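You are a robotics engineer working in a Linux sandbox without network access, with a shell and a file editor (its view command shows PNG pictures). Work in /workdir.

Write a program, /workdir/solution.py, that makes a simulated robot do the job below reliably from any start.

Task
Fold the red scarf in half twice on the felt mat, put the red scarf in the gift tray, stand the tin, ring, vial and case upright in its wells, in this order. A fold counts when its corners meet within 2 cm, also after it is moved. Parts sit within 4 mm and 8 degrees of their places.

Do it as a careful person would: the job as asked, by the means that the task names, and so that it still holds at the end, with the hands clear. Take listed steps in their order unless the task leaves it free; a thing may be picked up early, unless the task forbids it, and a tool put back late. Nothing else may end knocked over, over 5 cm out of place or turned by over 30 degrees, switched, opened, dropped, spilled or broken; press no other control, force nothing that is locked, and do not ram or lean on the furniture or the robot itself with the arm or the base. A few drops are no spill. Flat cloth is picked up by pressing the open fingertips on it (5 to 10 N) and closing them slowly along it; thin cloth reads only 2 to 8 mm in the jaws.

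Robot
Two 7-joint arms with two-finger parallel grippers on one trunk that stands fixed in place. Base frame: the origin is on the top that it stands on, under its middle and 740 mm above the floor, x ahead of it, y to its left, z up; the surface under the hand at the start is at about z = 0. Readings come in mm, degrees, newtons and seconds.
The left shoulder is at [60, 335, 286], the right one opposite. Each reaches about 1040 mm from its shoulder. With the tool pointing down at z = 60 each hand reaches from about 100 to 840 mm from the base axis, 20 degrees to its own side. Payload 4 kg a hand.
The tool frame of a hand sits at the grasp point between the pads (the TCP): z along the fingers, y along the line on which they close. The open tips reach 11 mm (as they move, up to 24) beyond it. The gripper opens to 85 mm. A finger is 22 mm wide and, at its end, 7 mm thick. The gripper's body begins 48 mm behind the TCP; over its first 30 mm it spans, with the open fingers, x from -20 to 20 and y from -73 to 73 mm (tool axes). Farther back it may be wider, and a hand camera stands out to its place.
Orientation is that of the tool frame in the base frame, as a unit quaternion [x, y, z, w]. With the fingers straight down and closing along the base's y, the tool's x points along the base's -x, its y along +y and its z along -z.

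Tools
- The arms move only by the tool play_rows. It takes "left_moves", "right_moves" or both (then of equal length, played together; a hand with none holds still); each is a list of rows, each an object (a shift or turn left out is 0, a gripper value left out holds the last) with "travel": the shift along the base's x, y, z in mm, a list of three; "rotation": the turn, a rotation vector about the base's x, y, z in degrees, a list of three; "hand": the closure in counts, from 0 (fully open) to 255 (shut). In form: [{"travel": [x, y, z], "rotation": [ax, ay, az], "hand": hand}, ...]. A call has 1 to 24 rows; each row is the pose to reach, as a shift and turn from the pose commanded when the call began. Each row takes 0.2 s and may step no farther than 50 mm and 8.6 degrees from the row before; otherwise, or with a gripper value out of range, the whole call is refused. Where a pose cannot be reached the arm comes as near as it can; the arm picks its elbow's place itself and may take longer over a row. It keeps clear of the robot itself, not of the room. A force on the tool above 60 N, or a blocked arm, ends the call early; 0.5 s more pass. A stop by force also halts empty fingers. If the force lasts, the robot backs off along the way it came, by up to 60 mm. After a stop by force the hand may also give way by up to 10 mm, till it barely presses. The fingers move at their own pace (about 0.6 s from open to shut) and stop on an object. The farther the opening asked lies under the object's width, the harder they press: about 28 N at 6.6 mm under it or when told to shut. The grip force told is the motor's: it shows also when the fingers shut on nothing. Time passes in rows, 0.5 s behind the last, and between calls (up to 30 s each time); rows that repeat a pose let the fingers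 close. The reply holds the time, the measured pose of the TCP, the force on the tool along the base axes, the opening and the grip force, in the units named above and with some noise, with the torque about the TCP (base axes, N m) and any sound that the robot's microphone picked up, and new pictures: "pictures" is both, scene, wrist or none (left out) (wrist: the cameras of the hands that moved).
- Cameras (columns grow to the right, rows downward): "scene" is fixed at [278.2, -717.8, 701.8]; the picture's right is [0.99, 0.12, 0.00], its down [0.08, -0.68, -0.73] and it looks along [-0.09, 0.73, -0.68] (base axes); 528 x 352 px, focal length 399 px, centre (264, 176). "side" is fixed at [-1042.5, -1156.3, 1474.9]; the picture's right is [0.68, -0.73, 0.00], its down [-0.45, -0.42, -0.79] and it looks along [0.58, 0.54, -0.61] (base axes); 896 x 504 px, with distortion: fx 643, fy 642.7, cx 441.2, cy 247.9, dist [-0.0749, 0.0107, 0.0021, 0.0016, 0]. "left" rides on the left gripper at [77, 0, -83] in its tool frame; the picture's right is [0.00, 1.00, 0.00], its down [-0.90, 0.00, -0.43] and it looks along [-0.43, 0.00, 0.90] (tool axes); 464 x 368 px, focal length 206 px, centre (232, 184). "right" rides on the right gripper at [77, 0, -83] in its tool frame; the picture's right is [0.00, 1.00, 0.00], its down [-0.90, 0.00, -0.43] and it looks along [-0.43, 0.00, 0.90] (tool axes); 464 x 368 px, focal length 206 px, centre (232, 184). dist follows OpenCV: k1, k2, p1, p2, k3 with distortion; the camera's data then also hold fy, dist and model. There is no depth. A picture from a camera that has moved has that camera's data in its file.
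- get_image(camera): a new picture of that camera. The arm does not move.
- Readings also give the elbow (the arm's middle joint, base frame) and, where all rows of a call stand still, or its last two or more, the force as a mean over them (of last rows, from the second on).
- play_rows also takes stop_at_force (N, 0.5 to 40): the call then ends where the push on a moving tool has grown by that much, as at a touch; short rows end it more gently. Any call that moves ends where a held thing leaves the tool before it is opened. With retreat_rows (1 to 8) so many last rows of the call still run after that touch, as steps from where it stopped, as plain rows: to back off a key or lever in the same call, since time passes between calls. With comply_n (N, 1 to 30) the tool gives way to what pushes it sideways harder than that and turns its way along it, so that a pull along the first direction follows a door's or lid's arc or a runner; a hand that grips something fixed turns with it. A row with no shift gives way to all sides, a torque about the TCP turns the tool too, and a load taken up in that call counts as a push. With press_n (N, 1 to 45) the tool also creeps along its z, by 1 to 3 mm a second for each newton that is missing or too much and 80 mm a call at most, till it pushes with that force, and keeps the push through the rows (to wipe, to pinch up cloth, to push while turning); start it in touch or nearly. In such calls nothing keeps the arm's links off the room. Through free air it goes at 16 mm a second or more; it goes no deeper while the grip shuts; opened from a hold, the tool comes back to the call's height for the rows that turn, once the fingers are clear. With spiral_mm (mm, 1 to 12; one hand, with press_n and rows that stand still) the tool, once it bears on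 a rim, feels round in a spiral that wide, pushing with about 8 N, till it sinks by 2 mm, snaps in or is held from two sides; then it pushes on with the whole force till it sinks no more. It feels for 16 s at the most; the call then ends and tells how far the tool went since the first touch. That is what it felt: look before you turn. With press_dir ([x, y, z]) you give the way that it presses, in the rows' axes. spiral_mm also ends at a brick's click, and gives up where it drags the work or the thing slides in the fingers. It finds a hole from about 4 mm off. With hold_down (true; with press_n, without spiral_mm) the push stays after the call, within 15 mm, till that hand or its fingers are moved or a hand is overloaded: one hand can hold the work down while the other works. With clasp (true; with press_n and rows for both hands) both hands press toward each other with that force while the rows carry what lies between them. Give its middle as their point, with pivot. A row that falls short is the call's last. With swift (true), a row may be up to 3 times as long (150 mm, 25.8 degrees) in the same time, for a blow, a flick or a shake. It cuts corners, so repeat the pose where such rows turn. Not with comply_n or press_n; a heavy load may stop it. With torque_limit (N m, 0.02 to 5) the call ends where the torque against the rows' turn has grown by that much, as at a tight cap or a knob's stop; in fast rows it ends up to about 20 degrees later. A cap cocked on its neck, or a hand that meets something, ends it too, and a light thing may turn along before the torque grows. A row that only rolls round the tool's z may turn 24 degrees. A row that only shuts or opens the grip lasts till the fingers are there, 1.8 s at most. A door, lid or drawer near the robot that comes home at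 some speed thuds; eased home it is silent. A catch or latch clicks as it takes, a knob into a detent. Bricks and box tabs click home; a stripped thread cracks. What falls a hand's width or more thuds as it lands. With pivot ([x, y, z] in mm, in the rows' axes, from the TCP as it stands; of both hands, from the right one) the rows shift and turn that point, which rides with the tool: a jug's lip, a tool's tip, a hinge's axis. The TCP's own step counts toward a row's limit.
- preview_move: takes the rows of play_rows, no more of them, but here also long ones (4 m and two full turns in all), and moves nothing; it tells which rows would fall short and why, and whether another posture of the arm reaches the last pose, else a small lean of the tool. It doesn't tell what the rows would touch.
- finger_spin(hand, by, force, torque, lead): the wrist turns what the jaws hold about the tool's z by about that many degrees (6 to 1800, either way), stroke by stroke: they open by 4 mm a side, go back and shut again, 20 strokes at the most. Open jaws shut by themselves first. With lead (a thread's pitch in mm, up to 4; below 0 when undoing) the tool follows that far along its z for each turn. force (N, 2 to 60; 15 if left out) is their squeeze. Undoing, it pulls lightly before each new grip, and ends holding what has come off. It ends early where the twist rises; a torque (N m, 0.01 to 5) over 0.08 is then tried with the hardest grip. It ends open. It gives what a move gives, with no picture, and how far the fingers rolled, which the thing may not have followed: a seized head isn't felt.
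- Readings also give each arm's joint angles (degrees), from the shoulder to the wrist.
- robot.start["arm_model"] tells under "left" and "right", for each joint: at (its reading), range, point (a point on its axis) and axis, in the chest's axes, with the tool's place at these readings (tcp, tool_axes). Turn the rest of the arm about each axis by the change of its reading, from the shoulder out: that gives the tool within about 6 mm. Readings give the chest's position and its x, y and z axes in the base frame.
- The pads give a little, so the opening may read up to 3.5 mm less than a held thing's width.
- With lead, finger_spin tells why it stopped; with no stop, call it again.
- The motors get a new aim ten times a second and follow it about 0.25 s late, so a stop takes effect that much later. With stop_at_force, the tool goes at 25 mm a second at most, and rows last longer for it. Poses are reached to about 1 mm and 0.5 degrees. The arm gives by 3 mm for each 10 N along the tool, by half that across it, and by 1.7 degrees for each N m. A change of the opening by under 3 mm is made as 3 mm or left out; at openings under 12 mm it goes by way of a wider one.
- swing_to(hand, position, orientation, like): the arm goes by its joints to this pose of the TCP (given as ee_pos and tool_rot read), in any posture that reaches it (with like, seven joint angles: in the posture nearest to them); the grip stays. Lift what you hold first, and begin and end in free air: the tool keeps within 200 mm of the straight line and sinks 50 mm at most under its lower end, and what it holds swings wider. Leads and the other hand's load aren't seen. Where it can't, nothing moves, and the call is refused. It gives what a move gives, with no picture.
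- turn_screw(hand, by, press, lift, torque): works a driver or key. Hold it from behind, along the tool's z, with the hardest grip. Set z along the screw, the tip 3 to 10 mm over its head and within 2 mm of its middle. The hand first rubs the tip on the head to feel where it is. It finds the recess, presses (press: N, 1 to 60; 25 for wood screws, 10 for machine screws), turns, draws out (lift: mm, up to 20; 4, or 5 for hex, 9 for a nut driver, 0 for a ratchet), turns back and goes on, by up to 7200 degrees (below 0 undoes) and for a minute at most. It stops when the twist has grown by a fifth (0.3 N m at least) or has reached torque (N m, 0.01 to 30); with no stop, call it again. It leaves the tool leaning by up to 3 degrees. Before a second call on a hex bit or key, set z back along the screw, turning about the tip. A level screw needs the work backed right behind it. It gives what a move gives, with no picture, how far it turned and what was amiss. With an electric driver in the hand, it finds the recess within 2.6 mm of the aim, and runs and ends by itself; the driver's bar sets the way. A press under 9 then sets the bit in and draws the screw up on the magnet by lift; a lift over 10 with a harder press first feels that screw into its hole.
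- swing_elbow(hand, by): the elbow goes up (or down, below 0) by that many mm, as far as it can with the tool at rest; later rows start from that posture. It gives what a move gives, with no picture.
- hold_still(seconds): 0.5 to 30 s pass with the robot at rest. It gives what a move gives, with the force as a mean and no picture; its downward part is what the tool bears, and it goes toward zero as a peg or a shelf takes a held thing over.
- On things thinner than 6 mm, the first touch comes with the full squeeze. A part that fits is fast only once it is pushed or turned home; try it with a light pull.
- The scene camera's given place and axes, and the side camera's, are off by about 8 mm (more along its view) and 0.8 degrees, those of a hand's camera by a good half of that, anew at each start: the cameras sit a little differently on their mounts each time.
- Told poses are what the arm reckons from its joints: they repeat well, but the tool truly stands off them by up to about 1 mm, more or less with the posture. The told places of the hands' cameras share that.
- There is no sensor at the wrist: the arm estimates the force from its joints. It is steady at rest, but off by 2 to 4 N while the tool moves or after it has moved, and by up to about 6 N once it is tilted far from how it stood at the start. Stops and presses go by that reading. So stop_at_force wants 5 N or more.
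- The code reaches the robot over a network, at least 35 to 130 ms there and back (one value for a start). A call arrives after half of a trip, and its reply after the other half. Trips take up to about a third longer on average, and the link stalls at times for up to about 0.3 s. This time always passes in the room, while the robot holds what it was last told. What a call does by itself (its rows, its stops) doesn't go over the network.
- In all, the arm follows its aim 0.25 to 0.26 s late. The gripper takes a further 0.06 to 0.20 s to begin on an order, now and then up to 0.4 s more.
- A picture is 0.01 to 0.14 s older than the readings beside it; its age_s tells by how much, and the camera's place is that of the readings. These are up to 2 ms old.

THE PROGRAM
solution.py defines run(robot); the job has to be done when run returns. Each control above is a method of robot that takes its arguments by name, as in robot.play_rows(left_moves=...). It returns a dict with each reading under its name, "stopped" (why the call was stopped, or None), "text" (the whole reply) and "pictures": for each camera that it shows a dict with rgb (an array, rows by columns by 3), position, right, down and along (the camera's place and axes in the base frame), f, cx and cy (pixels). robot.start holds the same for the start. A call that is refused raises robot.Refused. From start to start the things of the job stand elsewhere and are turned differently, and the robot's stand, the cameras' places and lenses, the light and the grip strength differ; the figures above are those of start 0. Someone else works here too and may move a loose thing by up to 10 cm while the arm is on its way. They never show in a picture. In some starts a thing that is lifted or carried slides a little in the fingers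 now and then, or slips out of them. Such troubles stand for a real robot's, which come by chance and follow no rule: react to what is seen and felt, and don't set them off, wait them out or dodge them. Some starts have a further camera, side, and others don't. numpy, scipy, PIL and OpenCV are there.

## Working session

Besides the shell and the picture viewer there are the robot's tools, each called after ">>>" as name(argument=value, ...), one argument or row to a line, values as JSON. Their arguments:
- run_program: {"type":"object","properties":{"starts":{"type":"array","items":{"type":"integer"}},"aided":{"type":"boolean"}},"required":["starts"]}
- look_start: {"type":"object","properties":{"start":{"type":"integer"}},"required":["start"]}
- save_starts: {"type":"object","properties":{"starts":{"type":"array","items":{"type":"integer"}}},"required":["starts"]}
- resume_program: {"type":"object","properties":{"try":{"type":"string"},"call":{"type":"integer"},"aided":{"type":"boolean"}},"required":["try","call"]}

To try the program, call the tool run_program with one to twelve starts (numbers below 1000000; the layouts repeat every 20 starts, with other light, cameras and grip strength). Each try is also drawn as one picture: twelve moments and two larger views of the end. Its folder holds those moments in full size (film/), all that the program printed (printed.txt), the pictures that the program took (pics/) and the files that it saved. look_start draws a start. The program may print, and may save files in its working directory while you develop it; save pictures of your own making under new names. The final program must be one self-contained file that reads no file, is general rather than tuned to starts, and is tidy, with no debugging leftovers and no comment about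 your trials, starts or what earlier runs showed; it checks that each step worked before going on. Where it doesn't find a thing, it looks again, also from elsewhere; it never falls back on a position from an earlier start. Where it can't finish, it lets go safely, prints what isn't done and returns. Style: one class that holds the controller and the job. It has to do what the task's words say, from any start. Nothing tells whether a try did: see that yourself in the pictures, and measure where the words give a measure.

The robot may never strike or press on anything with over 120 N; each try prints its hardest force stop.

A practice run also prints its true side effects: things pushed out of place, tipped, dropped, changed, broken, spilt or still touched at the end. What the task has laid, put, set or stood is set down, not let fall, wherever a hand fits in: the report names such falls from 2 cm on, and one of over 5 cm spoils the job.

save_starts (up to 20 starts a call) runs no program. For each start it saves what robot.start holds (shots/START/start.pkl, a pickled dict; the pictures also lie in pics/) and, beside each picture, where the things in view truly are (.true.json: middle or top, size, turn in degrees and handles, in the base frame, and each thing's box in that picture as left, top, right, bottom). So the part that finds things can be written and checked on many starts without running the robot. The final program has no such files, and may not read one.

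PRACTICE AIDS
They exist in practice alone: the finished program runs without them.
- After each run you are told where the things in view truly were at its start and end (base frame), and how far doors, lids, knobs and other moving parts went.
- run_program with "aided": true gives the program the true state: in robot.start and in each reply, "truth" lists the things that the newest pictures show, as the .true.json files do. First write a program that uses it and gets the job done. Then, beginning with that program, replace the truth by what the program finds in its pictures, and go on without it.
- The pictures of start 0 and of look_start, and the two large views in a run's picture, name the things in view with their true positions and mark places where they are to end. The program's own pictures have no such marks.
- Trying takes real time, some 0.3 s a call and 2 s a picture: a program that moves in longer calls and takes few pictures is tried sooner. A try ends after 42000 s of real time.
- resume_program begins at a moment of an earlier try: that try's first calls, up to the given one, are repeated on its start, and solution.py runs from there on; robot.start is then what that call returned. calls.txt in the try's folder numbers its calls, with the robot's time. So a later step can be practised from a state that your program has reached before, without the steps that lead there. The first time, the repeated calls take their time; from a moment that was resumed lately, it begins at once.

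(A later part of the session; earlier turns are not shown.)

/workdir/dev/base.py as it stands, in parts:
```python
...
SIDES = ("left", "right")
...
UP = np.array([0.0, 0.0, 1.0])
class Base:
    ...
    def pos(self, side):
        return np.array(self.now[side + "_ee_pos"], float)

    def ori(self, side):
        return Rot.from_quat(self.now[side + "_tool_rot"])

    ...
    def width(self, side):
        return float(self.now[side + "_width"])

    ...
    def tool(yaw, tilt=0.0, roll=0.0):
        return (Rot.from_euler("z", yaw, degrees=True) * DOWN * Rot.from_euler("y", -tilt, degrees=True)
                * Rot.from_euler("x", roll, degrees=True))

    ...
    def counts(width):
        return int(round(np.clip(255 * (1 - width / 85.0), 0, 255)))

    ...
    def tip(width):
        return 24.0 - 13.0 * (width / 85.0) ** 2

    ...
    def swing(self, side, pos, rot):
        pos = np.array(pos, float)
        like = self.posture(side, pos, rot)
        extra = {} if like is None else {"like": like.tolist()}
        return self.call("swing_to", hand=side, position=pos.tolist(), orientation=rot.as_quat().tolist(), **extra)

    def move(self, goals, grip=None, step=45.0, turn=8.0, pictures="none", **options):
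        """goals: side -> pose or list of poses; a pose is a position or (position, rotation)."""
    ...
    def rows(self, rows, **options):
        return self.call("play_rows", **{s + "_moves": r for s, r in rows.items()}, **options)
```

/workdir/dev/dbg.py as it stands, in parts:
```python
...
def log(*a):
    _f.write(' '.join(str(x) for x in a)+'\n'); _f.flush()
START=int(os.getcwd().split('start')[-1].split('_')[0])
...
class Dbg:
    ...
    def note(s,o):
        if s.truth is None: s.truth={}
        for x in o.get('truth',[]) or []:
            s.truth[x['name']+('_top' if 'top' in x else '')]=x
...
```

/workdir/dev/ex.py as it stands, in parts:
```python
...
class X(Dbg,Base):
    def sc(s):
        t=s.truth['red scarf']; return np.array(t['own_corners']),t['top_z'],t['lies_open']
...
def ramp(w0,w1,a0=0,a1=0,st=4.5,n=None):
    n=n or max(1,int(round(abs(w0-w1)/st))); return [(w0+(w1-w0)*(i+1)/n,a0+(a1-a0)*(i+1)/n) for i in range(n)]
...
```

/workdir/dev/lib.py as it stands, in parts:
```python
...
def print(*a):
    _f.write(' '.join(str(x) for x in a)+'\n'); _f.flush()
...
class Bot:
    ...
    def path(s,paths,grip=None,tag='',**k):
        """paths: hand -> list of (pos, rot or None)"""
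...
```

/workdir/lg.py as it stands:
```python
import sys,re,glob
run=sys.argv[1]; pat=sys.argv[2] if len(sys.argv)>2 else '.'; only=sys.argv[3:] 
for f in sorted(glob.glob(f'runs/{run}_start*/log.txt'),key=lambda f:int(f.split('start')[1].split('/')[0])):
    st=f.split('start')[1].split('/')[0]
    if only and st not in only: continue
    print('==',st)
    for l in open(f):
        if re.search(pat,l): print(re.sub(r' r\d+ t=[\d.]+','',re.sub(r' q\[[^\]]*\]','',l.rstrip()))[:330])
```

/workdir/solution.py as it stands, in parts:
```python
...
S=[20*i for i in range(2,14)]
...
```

>>> run_program(
  starts=[40,60,80,100,120,140,160,180,200,220,240,260],
  aided=true,
)

```text
start 40: the program ran to its end; ended at 78 s after 27 calls; force stops 0; side effects: none; picture: runs/012_start40/film.png
truly, at the start (base frame, mm): red scarf middle [400.0, 353.0, 3.0], its own corners [[220.0, 533.0, 3.0], [220.0, 173.0, 3.0], [580.0, 173.0, 3.0], [580.0, 533.0, 3.0]], 100% lying open; felt mat top [460.0, 373.0, 3.0], turned 90.0 degrees; gift tray top [292.0, -37.0, 4.0], turned 90.0 degrees; hair pin tin middle [81.0, -224.0, 13.0], turned -163.0 degrees; wooden scarf ring middle [187.0, -309.0, 13.0], turned 4.0 degrees; glitter vial middle [101.0, -143.0, 21.0], turned -26.0 degrees; brooch case middle [392.0, -306.0, 15.0], turned -133.0 degrees; small wicker basket middle [504.0, -78.0, 20.0], turned -91.0 degrees; gift tray middle [292.0, -77.0, 15.0], turned -90.0 degrees
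truly, at the end (base frame, mm): red scarf middle [400.0, 354.0, 4.0], its own corners [[263.0, 529.0, 3.0], [263.0, 177.0, 3.0], [549.0, 175.0, 3.0], [550.0, 532.0, 3.0]], 85% lying open; felt mat top [460.0, 373.0, 3.0], turned 90.0 degrees; gift tray top [292.0, -37.0, 4.0], turned 90.0 degrees; hair pin tin middle [81.0, -224.0, 13.0], turned -163.0 degrees; wooden scarf ring middle [187.0, -309.0, 13.0], turned 4.0 degrees; glitter vial middle [101.0, -143.0, 21.0], turned -26.0 degrees; brooch case middle [392.0, -306.0, 15.0], turned -133.0 degrees; folded teal t-shirt middle [345.0, 768.0, 31.0], turned -89.0 degrees; folded teal t-shirt middle [355.0, 772.0, 10.0], turned -91.0 degrees; gift tray middle [292.0, -77.0, 15.0], turned -90.0 degrees; small wicker basket middle [504.0, -78.0, 20.0], turned -91.0 degrees

start 60: the program ran to its end; ended at 84 s after 27 calls; force stops 0; side effects: none; picture: runs/012_start60/film.png
truly, at the start (base frame, mm): red scarf middle [400.0, 353.0, 3.0], its own corners [[220.0, 533.0, 3.0], [220.0, 173.0, 3.0], [580.0, 173.0, 3.0], [580.0, 533.0, 3.0]], 100% lying open; felt mat top [460.0, 373.0, 3.0], turned 90.0 degrees; gift tray top [292.0, -38.0, 4.0], turned 90.0 degrees; hair pin tin middle [81.0, -224.0, 13.0], turned -163.0 degrees; wooden scarf ring middle [187.0, -309.0, 13.0], turned 4.0 degrees; glitter vial middle [101.0, -143.0, 21.0], turned -26.0 degrees; brooch case middle [392.0, -306.0, 15.0], turned -133.0 degrees; small wicker basket middle [504.0, -79.0, 20.0], turned -91.0 degrees; gift tray middle [292.0, -78.0, 15.0], turned -90.0 degrees; hair stick pattern card middle [619.0, -645.0, 133.0], turned -90.0 degrees; bare hair stick middle [232.0, -447.0, 22.0],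 turned -90.0 degrees; bare hair stick middle [232.0, -485.0, 22.0], turned -90.0 degrees; stick rest middle [210.0, -485.0, 11.0], turned -90.0 degrees
truly, at the end (base frame, mm): red scarf middle [403.0, 354.0, 3.0], its own corners [[263.0, 529.0, 3.0], [270.0, 179.0, 3.0], [546.0, 179.0, 3.0], [540.0, 530.0, 3.0]], 86% lying open; felt mat top [460.0, 373.0, 3.0], turned 90.0 degrees; gift tray top [292.0, -38.0, 4.0], turned 90.0 degrees; hair pin tin middle [81.0, -224.0, 13.0], turned -163.0 degrees; wooden scarf ring middle [187.0, -309.0, 13.0], turned 4.0 degrees; glitter vial middle [101.0, -143.0, 21.0], turned -26.0 degrees; brooch case middle [392.0, -306.0, 15.0], turned -133.0 degrees; folded teal t-shirt middle [345.0, 768.0, 31.0], turned -89.0 degrees; folded teal t-shirt middle [355.0, 772.0, 10.0], turned -91.0 degrees; gift tray middle [292.0, -78.0, 15.0], turned -90.0 degrees; small wicker basket middle [504.0, -79.0, 20.0], turned -91.0 degrees

start 80: the program ran to its end; ended at 68 s after 28 calls; force stops 0; side effects: none; picture: runs/012_start80/film.png
truly, at the start (base frame, mm): red scarf middle [400.0, 353.0, 3.0], its own corners [[220.0, 533.0, 3.0], [220.0, 173.0, 3.0], [580.0, 173.0, 3.0], [580.0, 533.0, 3.0]], 100% lying open; felt mat top [460.0, 373.0, 3.0], turned 90.0 degrees; gift tray top [292.0, -37.0, 4.0], turned 90.0 degrees; hair pin tin middle [81.0, -224.0, 13.0], turned -163.0 degrees; wooden scarf ring middle [187.0, -309.0, 13.0], turned 4.0 degrees; glitter vial middle [101.0, -143.0, 21.0], turned -26.0 degrees; brooch case middle [392.0, -306.0, 15.0], turned -133.0 degrees; small wicker basket middle [504.0, -78.0, 20.0], turned -91.0 degrees; gift tray middle [292.0, -77.0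, 15.0], turned -90.0 degrees; bare hair stick middle [232.0, -446.0, 22.0], turned -90.0 degrees
truly, at the end (base frame, mm): red scarf middle [397.0, 355.0, 4.0], its own corners [[245.0, 526.0, 11.0], [255.0, 180.0, 6.0], [554.0, 181.0, 3.0], [555.0, 529.0, 3.0]], 90% lying open; felt mat top [460.0, 373.0, 3.0], turned 90.0 degrees; gift tray top [292.0, -37.0, 4.0], turned 90.0 degrees; hair pin tin middle [81.0, -224.0, 13.0], turned -163.0 degrees; wooden scarf ring middle [187.0, -309.0, 13.0], turned 4.0 degrees; glitter vial middle [101.0, -143.0, 21.0], turned -26.0 degrees; brooch case middle [392.0, -306.0, 15.0], turned -133.0 degrees; folded teal t-shirt middle [345.0, 768.0, 31.0], turned -89.0 degrees; folded teal t-shirt middle [355.0, 772.0, 10.0], turned -91.0 degrees; gift tray middle [292.0, -77.0, 15.0], turned -90.0 degrees; small wicker basket middle [504.0, -78.0, 20.0], turned -91.0 degrees

start 100: the program ran to its end; ended at 87 s after 28 calls; force stops 0; side effects: none; picture: runs/012_start100/film.png
truly, at the start (base frame, mm): red scarf middle [400.0, 353.0, 3.0], its own corners [[220.0, 533.0, 3.0], [220.0, 173.0, 3.0], [580.0, 173.0, 3.0], [580.0, 533.0, 3.0]], 100% lying open; felt mat top [460.0, 373.0, 3.0], turned 90.0 degrees; gift tray top [292.0, -37.0, 4.0], turned 90.0 degrees; hair pin tin middle [81.0, -224.0, 13.0], turned -163.0 degrees; wooden scarf ring middle [187.0, -309.0, 13.0], turned 4.0 degrees; glitter vial middle [101.0, -143.0, 21.0], turned -26.0 degrees; brooch case middle [392.0, -306.0, 15.0], turned -133.0 degrees; small wicker basket middle [504.0, -78.0, 20.0], turned -91.0 degrees; gift tray middle [292.0, -77.0, 15.0], turned -90.0 degrees
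truly, at the end (base frame, mm): red scarf middle [405.0, 355.0, 4.0], its own corners [[270.0, 532.0, 7.0], [256.0, 184.0, 3.0], [551.0, 184.0, 3.0], [552.0, 525.0, 3.0]], 88% lying open; felt mat top [460.0, 373.0, 3.0], turned 90.0 degrees; gift tray top [292.0, -37.0, 4.0], turned 90.0 degrees; hair pin tin middle [81.0, -224.0, 13.0], turned -163.0 degrees; wooden scarf ring middle [187.0, -309.0, 13.0], turned 4.0 degrees; glitter vial middle [101.0, -143.0, 21.0], turned -26.0 degrees; brooch case middle [392.0, -306.0, 15.0], turned -133.0 degrees; folded teal t-shirt middle [345.0, 768.0, 31.0], turned -89.0 degrees; folded teal t-shirt middle [355.0, 772.0, 10.0], turned -91.0 degrees; gift tray middle [292.0, -77.0, 15.0], turned -90.0 degrees; small wicker basket middle [504.0, -78.0, 20.0], turned -91.0 degrees

start 120: the program ran to its end; ended at 122 s after 28 calls; force stops 0; side effects: none; picture: runs/012_start120/film.png
truly, at the start (base frame, mm): red scarf middle [400.0, 353.0, 3.0], its own corners [[220.0, 533.0, 3.0], [220.0, 173.0, 3.0], [580.0, 173.0, 3.0], [580.0, 533.0, 3.0]], 100% lying open; felt mat top [460.0, 373.0, 3.0], turned 90.0 degrees; gift tray top [292.0, -37.0, 4.0], turned 90.0 degrees; hair pin tin middle [81.0, -224.0, 13.0], turned -163.0 degrees; wooden scarf ring middle [187.0, -309.0, 13.0], turned 4.0 degrees; glitter vial middle [101.0, -143.0, 21.0], turned -26.0 degrees; brooch case middle [392.0, -306.0, 15.0], turned -133.0 degrees; small wicker basket middle [504.0, -78.0, 20.0], turned -91.0 degrees; gift tray middle [292.0, -77.0, 15.0], turned -90.0 degrees; bare hair stick middle [232.0, -446.0, 22.0], turned -90.0 degrees
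truly, at the end (base frame, mm): red scarf middle [409.0, 346.0, 3.0], its own corners [[276.0, 517.0, 5.0], [285.0, 176.0, 5.0], [567.0, 164.0, 3.0], [580.0, 522.0, 3.0]], 88% lying open; felt mat top [460.0, 373.0, 3.0], turned 90.0 degrees; gift tray top [292.0, -37.0, 4.0], turned 90.0 degrees; hair pin tin middle [81.0, -224.0, 13.0], turned -163.0 degrees; wooden scarf ring middle [187.0, -309.0, 13.0], turned 4.0 degrees; glitter vial middle [101.0, -143.0, 21.0], turned -26.0 degrees; brooch case middle [392.0, -306.0, 15.0], turned -133.0 degrees; folded teal t-shirt middle [345.0, 768.0, 31.0], turned -89.0 degrees; folded teal t-shirt middle [355.0, 772.0, 10.0], turned -91.0 degrees; gift tray middle [292.0, -77.0, 15.0], turned -90.0 degrees; small wicker basket middle [504.0, -78.0, 20.0], turned -91.0 degrees

start 140: the program ran to its end; ended at 69 s after 28 calls; force stops 0; side effects: none; picture: runs/012_start140/film.png
truly, at the start (base frame, mm): red scarf middle [400.0, 353.0, 3.0], its own corners [[220.0, 533.0, 3.0], [220.0, 173.0, 3.0], [580.0, 173.0, 3.0], [580.0, 533.0, 3.0]], 100% lying open; felt mat top [460.0, 373.0, 3.0], turned 90.0 degrees; gift tray top [292.0, -37.0, 4.0], turned 90.0 degrees; hair pin tin middle [81.0, -224.0, 13.0], turned -163.0 degrees; wooden scarf ring middle [187.0, -309.0, 13.0], turned 4.0 degrees; glitter vial middle [101.0, -143.0, 21.0], turned -26.0 degrees; brooch case middle [392.0, -306.0, 15.0], turned -133.0 degrees; small wicker basket middle [504.0, -78.0, 20.0], turned -91.0 degrees; gift tray middle [292.0, -77.0, 15.0], turned -90.0 degrees; bare hair stick middle [232.0, -446.0, 22.0], turned -90.0 degrees
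truly, at the end (base frame, mm): red scarf middle [409.0, 351.0, 3.0], its own corners [[280.0, 520.0, 3.0], [290.0, 181.0, 3.0], [546.0, 177.0, 3.0], [551.0, 519.0, 3.0]], 83% lying open; felt mat top [460.0, 373.0, 3.0], turned 90.0 degrees; gift tray top [292.0, -37.0, 4.0], turned 90.0 degrees; hair pin tin middle [81.0, -224.0, 13.0], turned -163.0 degrees; wooden scarf ring middle [187.0, -309.0, 13.0], turned 4.0 degrees; glitter vial middle [101.0, -143.0, 21.0], turned -26.0 degrees; brooch case middle [392.0, -306.0, 15.0], turned -133.0 degrees; folded teal t-shirt middle [345.0, 768.0, 31.0], turned -89.0 degrees; folded teal t-shirt middle [355.0, 772.0, 10.0], turned -91.0 degrees; gift tray middle [292.0, -77.0, 15.0], turned -90.0 degrees; small wicker basket middle [504.0, -78.0, 20.0], turned -91.0 degrees

start 160: the program ran to its end; ended at 67 s after 29 calls; force stops 0; side effects: none; picture: runs/012_start160/film.png
truly, at the start (base frame, mm): red scarf middle [400.0, 353.0, 3.0], its own corners [[220.0, 533.0, 3.0], [220.0, 173.0, 3.0], [580.0, 173.0, 3.0], [580.0, 533.0, 3.0]], 100% lying open; felt mat top [460.0, 373.0, 3.0], turned 90.0 degrees; gift tray top [292.0, -37.0, 4.0], turned 90.0 degrees; hair pin tin middle [81.0, -224.0, 13.0], turned -163.0 degrees; wooden scarf ring middle [187.0, -309.0, 13.0], turned 4.0 degrees; glitter vial middle [101.0, -143.0, 21.0], turned -26.0 degrees; brooch case middle [392.0, -306.0, 15.0], turned -133.0 degrees; small wicker basket middle [504.0, -78.0, 20.0], turned -91.0 degrees; gift tray middle [292.0, -77.0, 15.0], turned -90.0 degrees
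truly, at the end (base frame, mm): red scarf middle [396.0, 352.0, 5.0], its own corners [[250.0, 532.0, 3.0], [254.0, 176.0, 3.0], [534.0, 170.0, 3.0], [551.0, 525.0, 3.0]], 87% lying open; gift tray top [292.0, -37.0, 4.0], turned 90.0 degrees; hair pin tin middle [81.0, -224.0, 13.0], turned -163.0 degrees; wooden scarf ring middle [187.0, -309.0, 13.0], turned 4.0 degrees; glitter vial middle [101.0, -143.0, 21.0], turned -26.0 degrees; brooch case middle [392.0, -306.0, 15.0], turned -133.0 degrees; folded teal t-shirt middle [345.0, 768.0, 31.0], turned -89.0 degrees; folded teal t-shirt middle [355.0, 772.0, 10.0], turned -91.0 degrees; gift tray middle [292.0, -77.0, 15.0], turned -90.0 degrees; small wicker basket middle [504.0, -78.0, 20.0], turned -91.0 degrees

start 180: the program ran to its end; ended at 81 s after 29 calls; force stops 0; side effects: none; picture: runs/012_start180/film.png
truly, at the start (base frame, mm): red scarf middle [400.0, 353.0, 3.0], its own corners [[220.0, 533.0, 3.0], [220.0, 173.0, 3.0], [580.0, 173.0, 3.0], [580.0, 533.0, 3.0]], 100% lying open; felt mat top [460.0, 373.0, 3.0], turned 90.0 degrees; gift tray top [292.0, -38.0, 4.0], turned 90.0 degrees; hair pin tin middle [81.0, -224.0, 13.0], turned -163.0 degrees; wooden scarf ring middle [187.0, -309.0, 13.0], turned 4.0 degrees; glitter vial middle [101.0, -143.0, 21.0], turned -26.0 degrees; brooch case middle [392.0, -306.0, 15.0], turned -133.0 degrees; small wicker basket middle [504.0, -79.0, 20.0], turned -91.0 degrees; gift tray middle [292.0, -78.0, 15.0], turned -90.0 degrees
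truly, at the end (base frame, mm): red scarf middle [403.0, 353.0, 6.0], its own corners [[285.0, 534.0, 3.0], [270.0, 188.0, 3.0], [521.0, 175.0, 5.0], [527.0, 523.0, 3.0]], 77% lying open; felt mat top [460.0, 373.0, 3.0], turned 90.0 degrees; gift tray top [292.0, -38.0, 4.0], turned 90.0 degrees; hair pin tin middle [81.0, -224.0, 13.0], turned -163.0 degrees; wooden scarf ring middle [187.0, -309.0, 13.0], turned 4.0 degrees; glitter vial middle [101.0, -143.0, 21.0], turned -26.0 degrees; brooch case middle [392.0, -306.0, 15.0], turned -133.0 degrees; folded teal t-shirt middle [345.0, 768.0, 31.0], turned -89.0 degrees; folded teal t-shirt middle [355.0, 772.0, 10.0], turned -91.0 degrees; gift tray middle [292.0, -78.0, 15.0], turned -90.0 degrees; small wicker basket middle [504.0, -79.0, 20.0], turned -91.0 degrees

start 200: the program ran to its end; ended at 70 s after 29 calls; force stops 0; side effects: none; picture: runs/012_start200/film.png
truly, at the start (base frame, mm): red scarf middle [400.0, 353.0, 3.0], its own corners [[220.0, 533.0, 3.0], [220.0, 173.0, 3.0], [580.0, 173.0, 3.0], [580.0, 533.0, 3.0]], 100% lying open; felt mat top [460.0, 373.0, 3.0], turned 90.0 degrees; gift tray top [292.0, -37.0, 4.0], turned 90.0 degrees; hair pin tin middle [81.0, -224.0, 13.0], turned -163.0 degrees; wooden scarf ring middle [187.0, -309.0, 13.0], turned 4.0 degrees; glitter vial middle [101.0, -143.0, 21.0], turned -26.0 degrees; brooch case middle [392.0, -306.0, 15.0], turned -133.0 degrees; small wicker basket middle [504.0, -78.0, 20.0], turned -91.0 degrees; gift tray middle [292.0, -77.0, 15.0], turned -90.0 degrees
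truly, at the end (base frame, mm): red scarf middle [399.0, 353.0, 3.0], its own corners [[248.0, 531.0, 3.0], [251.0, 175.0, 3.0], [548.0, 175.0, 3.0], [545.0, 528.0, 3.0]], 87% lying open; felt mat top [460.0, 373.0, 3.0], turned 90.0 degrees; gift tray top [292.0, -37.0, 4.0], turned 90.0 degrees; hair pin tin middle [81.0, -224.0, 13.0], turned -163.0 degrees; wooden scarf ring middle [187.0, -309.0, 13.0], turned 4.0 degrees; glitter vial middle [101.0, -143.0, 21.0], turned -26.0 degrees; brooch case middle [392.0, -306.0, 15.0], turned -133.0 degrees; folded teal t-shirt middle [345.0, 768.0, 31.0], turned -89.0 degrees; folded teal t-shirt middle [355.0, 772.0, 10.0], turned -91.0 degrees; gift tray middle [292.0, -77.0, 15.0], turned -90.0 degrees; small wicker basket middle [504.0, -78.0, 20.0], turned -91.0 degrees

start 220: the program ran to its end; ended at 66 s after 29 calls; force stops 0; side effects: none; picture: runs/012_start220/film.png
truly, at the start (base frame, mm): red scarf middle [400.0, 353.0, 3.0], its own corners [[220.0, 533.0, 3.0], [220.0, 173.0, 3.0], [580.0, 173.0, 3.0], [580.0, 533.0, 3.0]], 100% lying open; felt mat top [460.0, 373.0, 3.0], turned 90.0 degrees; gift tray top [292.0, -37.0, 4.0], turned 90.0 degrees; hair pin tin middle [81.0, -224.0, 13.0], turned -163.0 degrees; wooden scarf ring middle [187.0, -309.0, 13.0], turned 4.0 degrees; glitter vial middle [101.0, -143.0, 21.0], turned -26.0 degrees; brooch case middle [392.0, -306.0, 15.0], turned -133.0 degrees; small wicker basket middle [504.0, -78.0, 20.0], turned -91.0 degrees; gift tray middle [292.0, -77.0, 15.0], turned -90.0 degrees
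truly, at the end (base frame, mm): red scarf middle [419.0, 355.0, 5.0], its own corners [[292.0, 529.0, 3.0], [297.0, 181.0, 3.0], [538.0, 180.0, 3.0], [531.0, 530.0, 3.0]], 72% lying open; felt mat top [460.0, 373.0, 3.0], turned 90.0 degrees; gift tray top [292.0, -37.0, 4.0], turned 90.0 degrees; hair pin tin middle [81.0, -224.0, 13.0], turned -163.0 degrees; wooden scarf ring middle [187.0, -309.0, 13.0], turned 4.0 degrees; glitter vial middle [101.0, -143.0, 21.0], turned -26.0 degrees; brooch case middle [392.0, -306.0, 15.0], turned -133.0 degrees; folded teal t-shirt middle [345.0, 768.0, 31.0], turned -89.0 degrees; folded teal t-shirt middle [355.0, 772.0, 10.0], turned -91.0 degrees; gift tray middle [292.0, -77.0, 15.0], turned -90.0 degrees; small wicker basket middle [504.0, -78.0, 20.0], turned -91.0 degrees

start 240: the program ran to its end; ended at 78 s after 29 calls; force stops 0; side effects: none; picture: runs/012_start240/film.png
truly, at the start (base frame, mm): red scarf middle [400.0, 353.0, 3.0], its own corners [[220.0, 533.0, 3.0], [220.0, 173.0, 3.0], [580.0, 173.0, 3.0], [580.0, 533.0, 3.0]], 100% lying open; felt mat top [460.0, 373.0, 3.0], turned 90.0 degrees; gift tray top [292.0, -37.0, 4.0], turned 90.0 degrees; hair pin tin middle [81.0, -224.0, 13.0], turned -163.0 degrees; wooden scarf ring middle [187.0, -309.0, 13.0], turned 4.0 degrees; glitter vial middle [101.0, -143.0, 21.0], turned -26.0 degrees; brooch case middle [392.0, -306.0, 15.0], turned -133.0 degrees; small wicker basket middle [504.0, -78.0, 20.0], turned -91.0 degrees; gift tray middle [292.0, -77.0, 15.0], turned -90.0 degrees; bare hair stick middle [232.0, -446.0, 22.0], turned -90.0 degrees; bare hair stick middle [232.0, -484.0, 22.0], turned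 -90.0 degrees
truly, at the end (base frame, mm): red scarf middle [397.0, 356.0, 3.0], its own corners [[245.0, 535.0, 3.0], [251.0, 178.0, 3.0], [542.0, 174.0, 3.0], [553.0, 533.0, 3.0]], 86% lying open; felt mat top [460.0, 373.0, 3.0], turned 90.0 degrees; gift tray top [292.0, -37.0, 4.0], turned 90.0 degrees; hair pin tin middle [81.0, -224.0, 13.0], turned -163.0 degrees; wooden scarf ring middle [187.0, -309.0, 13.0], turned 4.0 degrees; glitter vial middle [101.0, -143.0, 21.0], turned -26.0 degrees; brooch case middle [392.0, -306.0, 15.0], turned -133.0 degrees; folded teal t-shirt middle [345.0, 768.0, 31.0], turned -89.0 degrees; folded teal t-shirt middle [355.0, 772.0, 10.0], turned -91.0 degrees; gift tray middle [292.0, -77.0, 15.0], turned -90.0 degrees; small wicker basket middle [504.0, -78.0, 20.0], turned -91.0 degrees

start 260: the program ran to its end; ended at 76 s after 29 calls; force stops 0; side effects: none; picture: runs/012_start260/film.png
truly, at the start (base frame, mm): red scarf middle [400.0, 353.0, 3.0], its own corners [[220.0, 533.0, 3.0], [220.0, 173.0, 3.0], [580.0, 173.0, 3.0], [580.0, 533.0, 3.0]], 100% lying open; felt mat top [460.0, 373.0, 3.0], turned 90.0 degrees; gift tray top [292.0, -37.0, 4.0], turned 90.0 degrees; hair pin tin middle [81.0, -224.0, 13.0], turned -163.0 degrees; wooden scarf ring middle [187.0, -309.0, 13.0], turned 4.0 degrees; glitter vial middle [101.0, -143.0, 21.0], turned -26.0 degrees; brooch case middle [392.0, -306.0, 15.0], turned -133.0 degrees; small wicker basket middle [504.0, -78.0, 20.0], turned -91.0 degrees; gift tray middle [292.0, -77.0, 15.0], turned -90.0 degrees; bare hair stick middle [232.0, -446.0, 22.0], turned -90.0 degrees
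truly, at the end (base frame, mm): red scarf middle [411.0, 363.0, 5.0], its own corners [[278.0, 535.0, 3.0], [293.0, 185.0, 3.0], [544.0, 191.0, 3.0], [515.0, 546.0, 3.0]], 74% lying open; felt mat top [460.0, 373.0, 3.0], turned 90.0 degrees; gift tray top [292.0, -37.0, 4.0], turned 90.0 degrees; hair pin tin middle [81.0, -224.0, 13.0], turned -163.0 degrees; wooden scarf ring middle [187.0, -309.0, 13.0], turned 4.0 degrees; glitter vial middle [101.0, -143.0, 21.0], turned -26.0 degrees; brooch case middle [392.0, -306.0, 15.0], turned -133.0 degrees; folded teal t-shirt middle [345.0, 768.0, 31.0], turned -89.0 degrees; folded teal t-shirt middle [355.0, 772.0, 10.0], turned -91.0 degrees; gift tray middle [292.0, -77.0, 15.0], turned -90.0 degrees; small wicker basket middle [504.0, -78.0, 20.0], turned -91.0 degrees
```

```bash
cd /workdir; python3 lg.py 012 '^T|REFUSED|out of reach' | cut -c1-170 | grep -v == | sort
```

```text
T edge A 30 14 W [0.0, 7.5] corner-hand ['[13,2,3]', '[14,-8,3]'] liftz [3,3] body [6,7]
T edge A 30 6 W [0.0, 0.0] corner-hand ['[23,6,3]', '[24,-9,3]'] liftz [3,3] body [0,0]
T edge A 45 14 W [0.0, 9.0] corner-hand ['[27,-6,3]', '[8,-5,3]'] liftz [3,3] body [7,10]
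T edge A 45 6 W [0.0, 0.0] corner-hand ['[26,-1,3]', '[16,-6,3]'] liftz [3,3] body [1,1]
T edge A 60 14 W [0.0, 0.0] corner-hand ['[26,-7,3]', '[20,-6,3]'] liftz [3,3] body [11,16]
T edge A 60 6 W [0.0, 0.0] corner-hand ['[51,7,3]', '[50,-7,3]'] liftz [3,3] body [0,0]
T edge B 30 14 W [0.7, 0.7] corner-hand ['[4,3,3]', '[3,-7,3]'] liftz [3,5] body [1,0]
T edge B 30 6 W [0.0, 0.0] corner-hand ['[22,6,3]', '[13,-7,3]'] liftz [3,3] body [0,0]
T edge B 45 14 W [1.6, 2.0] corner-hand ['[3,2,3]', '[3,-7,3]'] liftz [29,27] body [12,12]
T edge B 45 6 W [0.0, 0.0] corner-hand ['[31,2,3]', '[30,-8,3]'] liftz [3,3] body [0,0]
T edge B 60 14 W [11.6, 8.5] corner-hand ['[7,7,3]', '[7,-8,3]'] liftz [28,26] body [18,15]
T edge B 60 6 W [0.0, 0.0] corner-hand ['[53,8,3]', '[52,-8,3]'] liftz [3,3] body [1,0]
T edge C 30 14 W [8.1, 0.0] corner-hand ['[-2,6,3]', '[1,-3,3]'] liftz [3,3] body [-3,-2]
T edge C 30 6 W [0.0, 0.0] corner-hand ['[0,5,3]', '[1,-6,3]'] liftz [3,3] body [0,1]
T edge C 45 14 W [0.0, 8.3] corner-hand ['[1,7,3]', '[-3,-2,3]'] liftz [7,3] body [3,-6]
T edge C 45 6 W [1.5, 0.0] corner-hand ['[0,2,9]', '[2,-2,3]'] liftz [47,7] body [0,1]
T edge C 60 14 W [0.0, 0.0] corner-hand ['[2,0,3]', '[1,-2,3]'] liftz [3,3] body [-4,-9]
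T edge C 60 6 W [0.0, 0.0] corner-hand ['[0,0,3]', '[0,0,3]'] liftz [5,5] body [1,3]
T edge D 30 14 W [0.0, 5.0] corner-hand ['[-13,4,3]', '[-12,-4,3]'] liftz [3,3] body [-4,1]
T edge D 30 6 W [0.0, 0.0] corner-hand ['[-22,7,3]', '[-20,-6,3]'] liftz [3,3] body [0,0]
T edge D 45 14 W [0.0, 0.0] corner-hand ['[-15,6,6]', '[-14,-6,3]'] liftz [3,3] body [-3,-1]
T edge D 45 6 W [0.0, 0.0] corner-hand ['[-39,6,3]', '[-36,-7,3]'] liftz [3,3] body [0,0]
T edge D 60 14 W [2.0, 0.0] corner-hand ['[-16,7,3]', '[-20,-5,3]'] liftz [33,3] body [-5,-1]
T edge D 60 6 W [0.0, 0.0] corner-hand ['[-53,8,3]', '[-54,-7,3]'] liftz [3,3] body [0,0]
T mid hard 36 30 t1 14.0 top 19.0 W 1.2 0.8 gather [47,35]
T mid hard 50 25 t1 16.0 top 18.0 W 1.7 1.3 gather [62,70]
T mid hard 50 38 t1 3.0 top 8.0 W 0.0 0.0 gather [53,55]
T mid hard 60 0 t1 3.0 top 3.0 W 0.0 0.0 gather [63,70]
T mid hard 70 25 t1 3.0 top 23.0 W 0.0 1.4 gather [92,90]
T mid hard 70 38 t1 3.0 top 13.0 W 1.2 1.2 gather [71,72]
T mid light 45 0.8 t1 3.0 top 3.0 W 0.0 0.0 gather [4,0]
T mid light 60 0.2 t1 3.0 top 3.0 W 0.0 0.0 gather [4,28]
T mid light 60 0.8 t1 3.0 top 3.0 W 0.0 0.0 gather [21,0]
T mid light 60 1.4 t1 3.0 top 3.0 W 0.0 0.0 gather [0,0]
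T mid slow 45 7 t1 3.0 top 3.0 W 0.0 0.0 gather [53,53]
T mid slow 60 7 t1 3.0 top 19.0 W 2.0 1.6 gather [61,61]
T z {'left': np.float64(23.0), 'right': np.float64(22.5)} [5.8, 6.0]
T z {'left': np.float64(23.8), 'right': np.float64(22.6)} [5.1, 7.1]
T z {'left': np.float64(24.299999999999997), 'right': np.float64(23.299999999999997)} [5.9, 7.7]
T z {'left': np.float64(26.400000000000002), 'right': np.float64(26.400000000000002)} [5.2, 6.0]
```

```bash
cd /workdir
python3 - <<'E'
import glob,re,numpy as np
for run in ('007','010','012'):
  for f in sorted(glob.glob(f'runs/{run}_start*/log.txt')):
    L=open(f).read().split('\n'); out=[]
    for l in L:
        m=re.search(r'^\[(\d+) (\w*).* S(\[\[.*\]\]) top(\d+)',l)
        if m:
            C=np.array(eval(m[3])); out.append((m[2],int(m[4]),360-(C[3,0]-C[0,0]),360-(C[2,0]-C[1,0]),C[3,1]-C[0,1]))
    i=[k for k,o in enumerate(out) if o[0]=='shut'][0]
    if out[i][1]<=5: print(f[5:18],[tuple(int(x) for x in o[1:]) for o in out[i-1:i+3]])
E
```

```text
007_start0/lo [(3, 46, 55, -1), (3, 55, 69, 0), (3, 49, 66, -1), (3, 49, 66, -1)]
007_start11/l [(3, 50, 53, 0), (3, 60, 63, 1), (3, 53, 58, 1), (3, 53, 58, 1)]
007_start12/l [(3, 54, 49, 0), (3, 68, 59, -1), (3, 62, 54, -2), (3, 62, 54, -2)]
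007_start14/l [(3, 45, 42, 1), (3, 55, 53, 1), (3, 52, 52, 1), (3, 52, 52, 1)]
007_start24/l [(3, 53, 54, 3), (3, 64, 69, 4), (3, 63, 67, 4), (3, 63, 67, 4)]
007_start31/l [(3, 76, 76, -1), (3, 84, 84, 0), (3, 81, 82, -1), (3, 81, 82, -1)]
007_start4/lo [(3, 43, 41, 1), (3, 53, 51, 2), (3, 50, 49, 1), (3, 50, 49, 1)]
007_start9/lo [(3, 55, 53, 0), (3, 65, 65, -1), (3, 61, 63, -1), (3, 61, 63, -1)]
010_start139/ [(3, 91, 0, -1), (3, 101, 1, -1), (3, 84, 1, 2), (3, 84, 1, 2)]
010_start219/ [(3, 81, -1, -4), (3, 81, -1, -4), (3, 62, -1, -3), (3, 62, -1, -3)]
010_start239/ [(3, 53, 0, -3), (3, 62, 0, -3), (3, 50, 0, 2), (3, 50, 0, 2)]
010_start259/ [(5, 90, 0, 0), (5, 90, 0, 0), (7, 74, 0, 3), (7, 74, 0, 3)]
010_start79/l [(3, 81, 0, -1), (4, 92, 1, -1), (4, 75, 1, -3), (4, 75, 1, -3)]
010_start99/l [(3, 87, 0, -1), (3, 96, 0, 0), (3, 79, 1, 1), (3, 79, 1, 1)]
012_start100/ [(3, 21, 0, 9), (3, 21, 0, 9), (3, 21, 0, 9), (3, 21, 0, 9)]
012_start120/ [(3, 4, 28, 0), (3, 4, 28, 0), (3, 4, 28, 0), (3, 4, 28, 0)]
012_start140/ [(3, 4, 0, 1), (3, 4, 0, 1), (3, 4, 0, 1), (3, 4, 0, 1)]
012_start240/ [(4, 54, 54, 0), (3, 63, 70, 0), (11, 44, 61, -3), (7, 44, 60, -3)]
012_start60/l [(3, 43, 42, -1), (3, 53, 53, 0), (3, 43, 43, 5), (3, 43, 43, 5)]
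012_start80/l [(3, 0, 0, 0), (3, 0, 0, 0), (3, 0, 0, 0), (3, 0, 0, 0)]
```

```bash
cd /workdir
cat >> dev/ex.py <<'E'
def contact_pose(s,pt,yaw,tilt,w,lift=0):
    """pose whose lowest pad edge lies at pt"""
    R=s.tool(yaw,tilt); low=R.apply([11*np.sign(tilt),0,s.tip(w)])
    return np.r_[pt[:2],3.8+lift]-low,R
def slide(s,hands,w0,w1,F,st=4.0,**k):
    s.tag='slide'
    return s.rows({h:[{'hand':s.counts(x),'travel':(-s.ori(h).apply(UP)*(s.tip(x)-s.tip(w0))).tolist()} for x,_ in ramp(w0,w1,st=st)] for h in hands},press_n=F,press_dir=[0,0,-1],**k)
X.contact_pose=contact_pose; X.slide=slide
E
cat > solution.py <<'E'
import sys; sys.path.insert(0,'/workdir/dev')
from ex import *
def run(robot):
    b=X(robot); b.note(robot.start); rng=np.random.default_rng(START)
    c=np.array(b.truth['red scarf']['centre'][:2]); Y={'left':270,'right':90}
    for h,sg in (('left',1),('right',-1)): b.swing(h,np.r_[c+[0,sg*165],100],b.tool(Y[h]))
    for k in range(14):
        h=SIDES[k%2]; i0,i1=(0,3) if h=='left' else (1,2)
        F,w,tilt,ins,off=[rng.choice(v).item() for v in ((10,20,30,44),(28,36,44,52),(0,12,25),(3,12,21,30),(0,0,6,12))]
        C,t0,_=b.sc(); e=(C[i0,:2]+C[i1,:2])/2; pt=e+[off,-ins if h=='left' else ins]; g=lambda:round(360-np.linalg.norm(b.sc()[0][i0]-b.sc()[0][i1])); g0=g()
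        b.tag='down'; b.move({h:[b.contact_pose(pt,Y[h],tilt,w,30),b.contact_pose(pt,Y[h],tilt,w,1)]},grip=w)
        b.tag='press'; b.rows({h:[{}]*4},press_n=F,press_dir=[0,0,-1]); f=b.now[h+'_contact_force'][2]
        b.slide([h],w,max(w-20-F/7,5),F); t1=b.sc()[1]; w1=b.width(h); g1=g()
        b.rows({h:[{}]*3},press_n=10,press_dir=[0,0,-1])
        b.slide([h],b.width(h),w+14,10); t2=b.sc()[1]
        log('T',k,'F',F,'w',w,'tilt',tilt,'ins',ins,'off',off,'| f',round(f),'t0',t0,'g0',g0,'closed',round(w-w1),'t1',t1,'g1',g1,'t2',t2,'g2',g())
        b.move({h:b.pos(h)+[0,0,30]})
E
```

```text
(no output)
```

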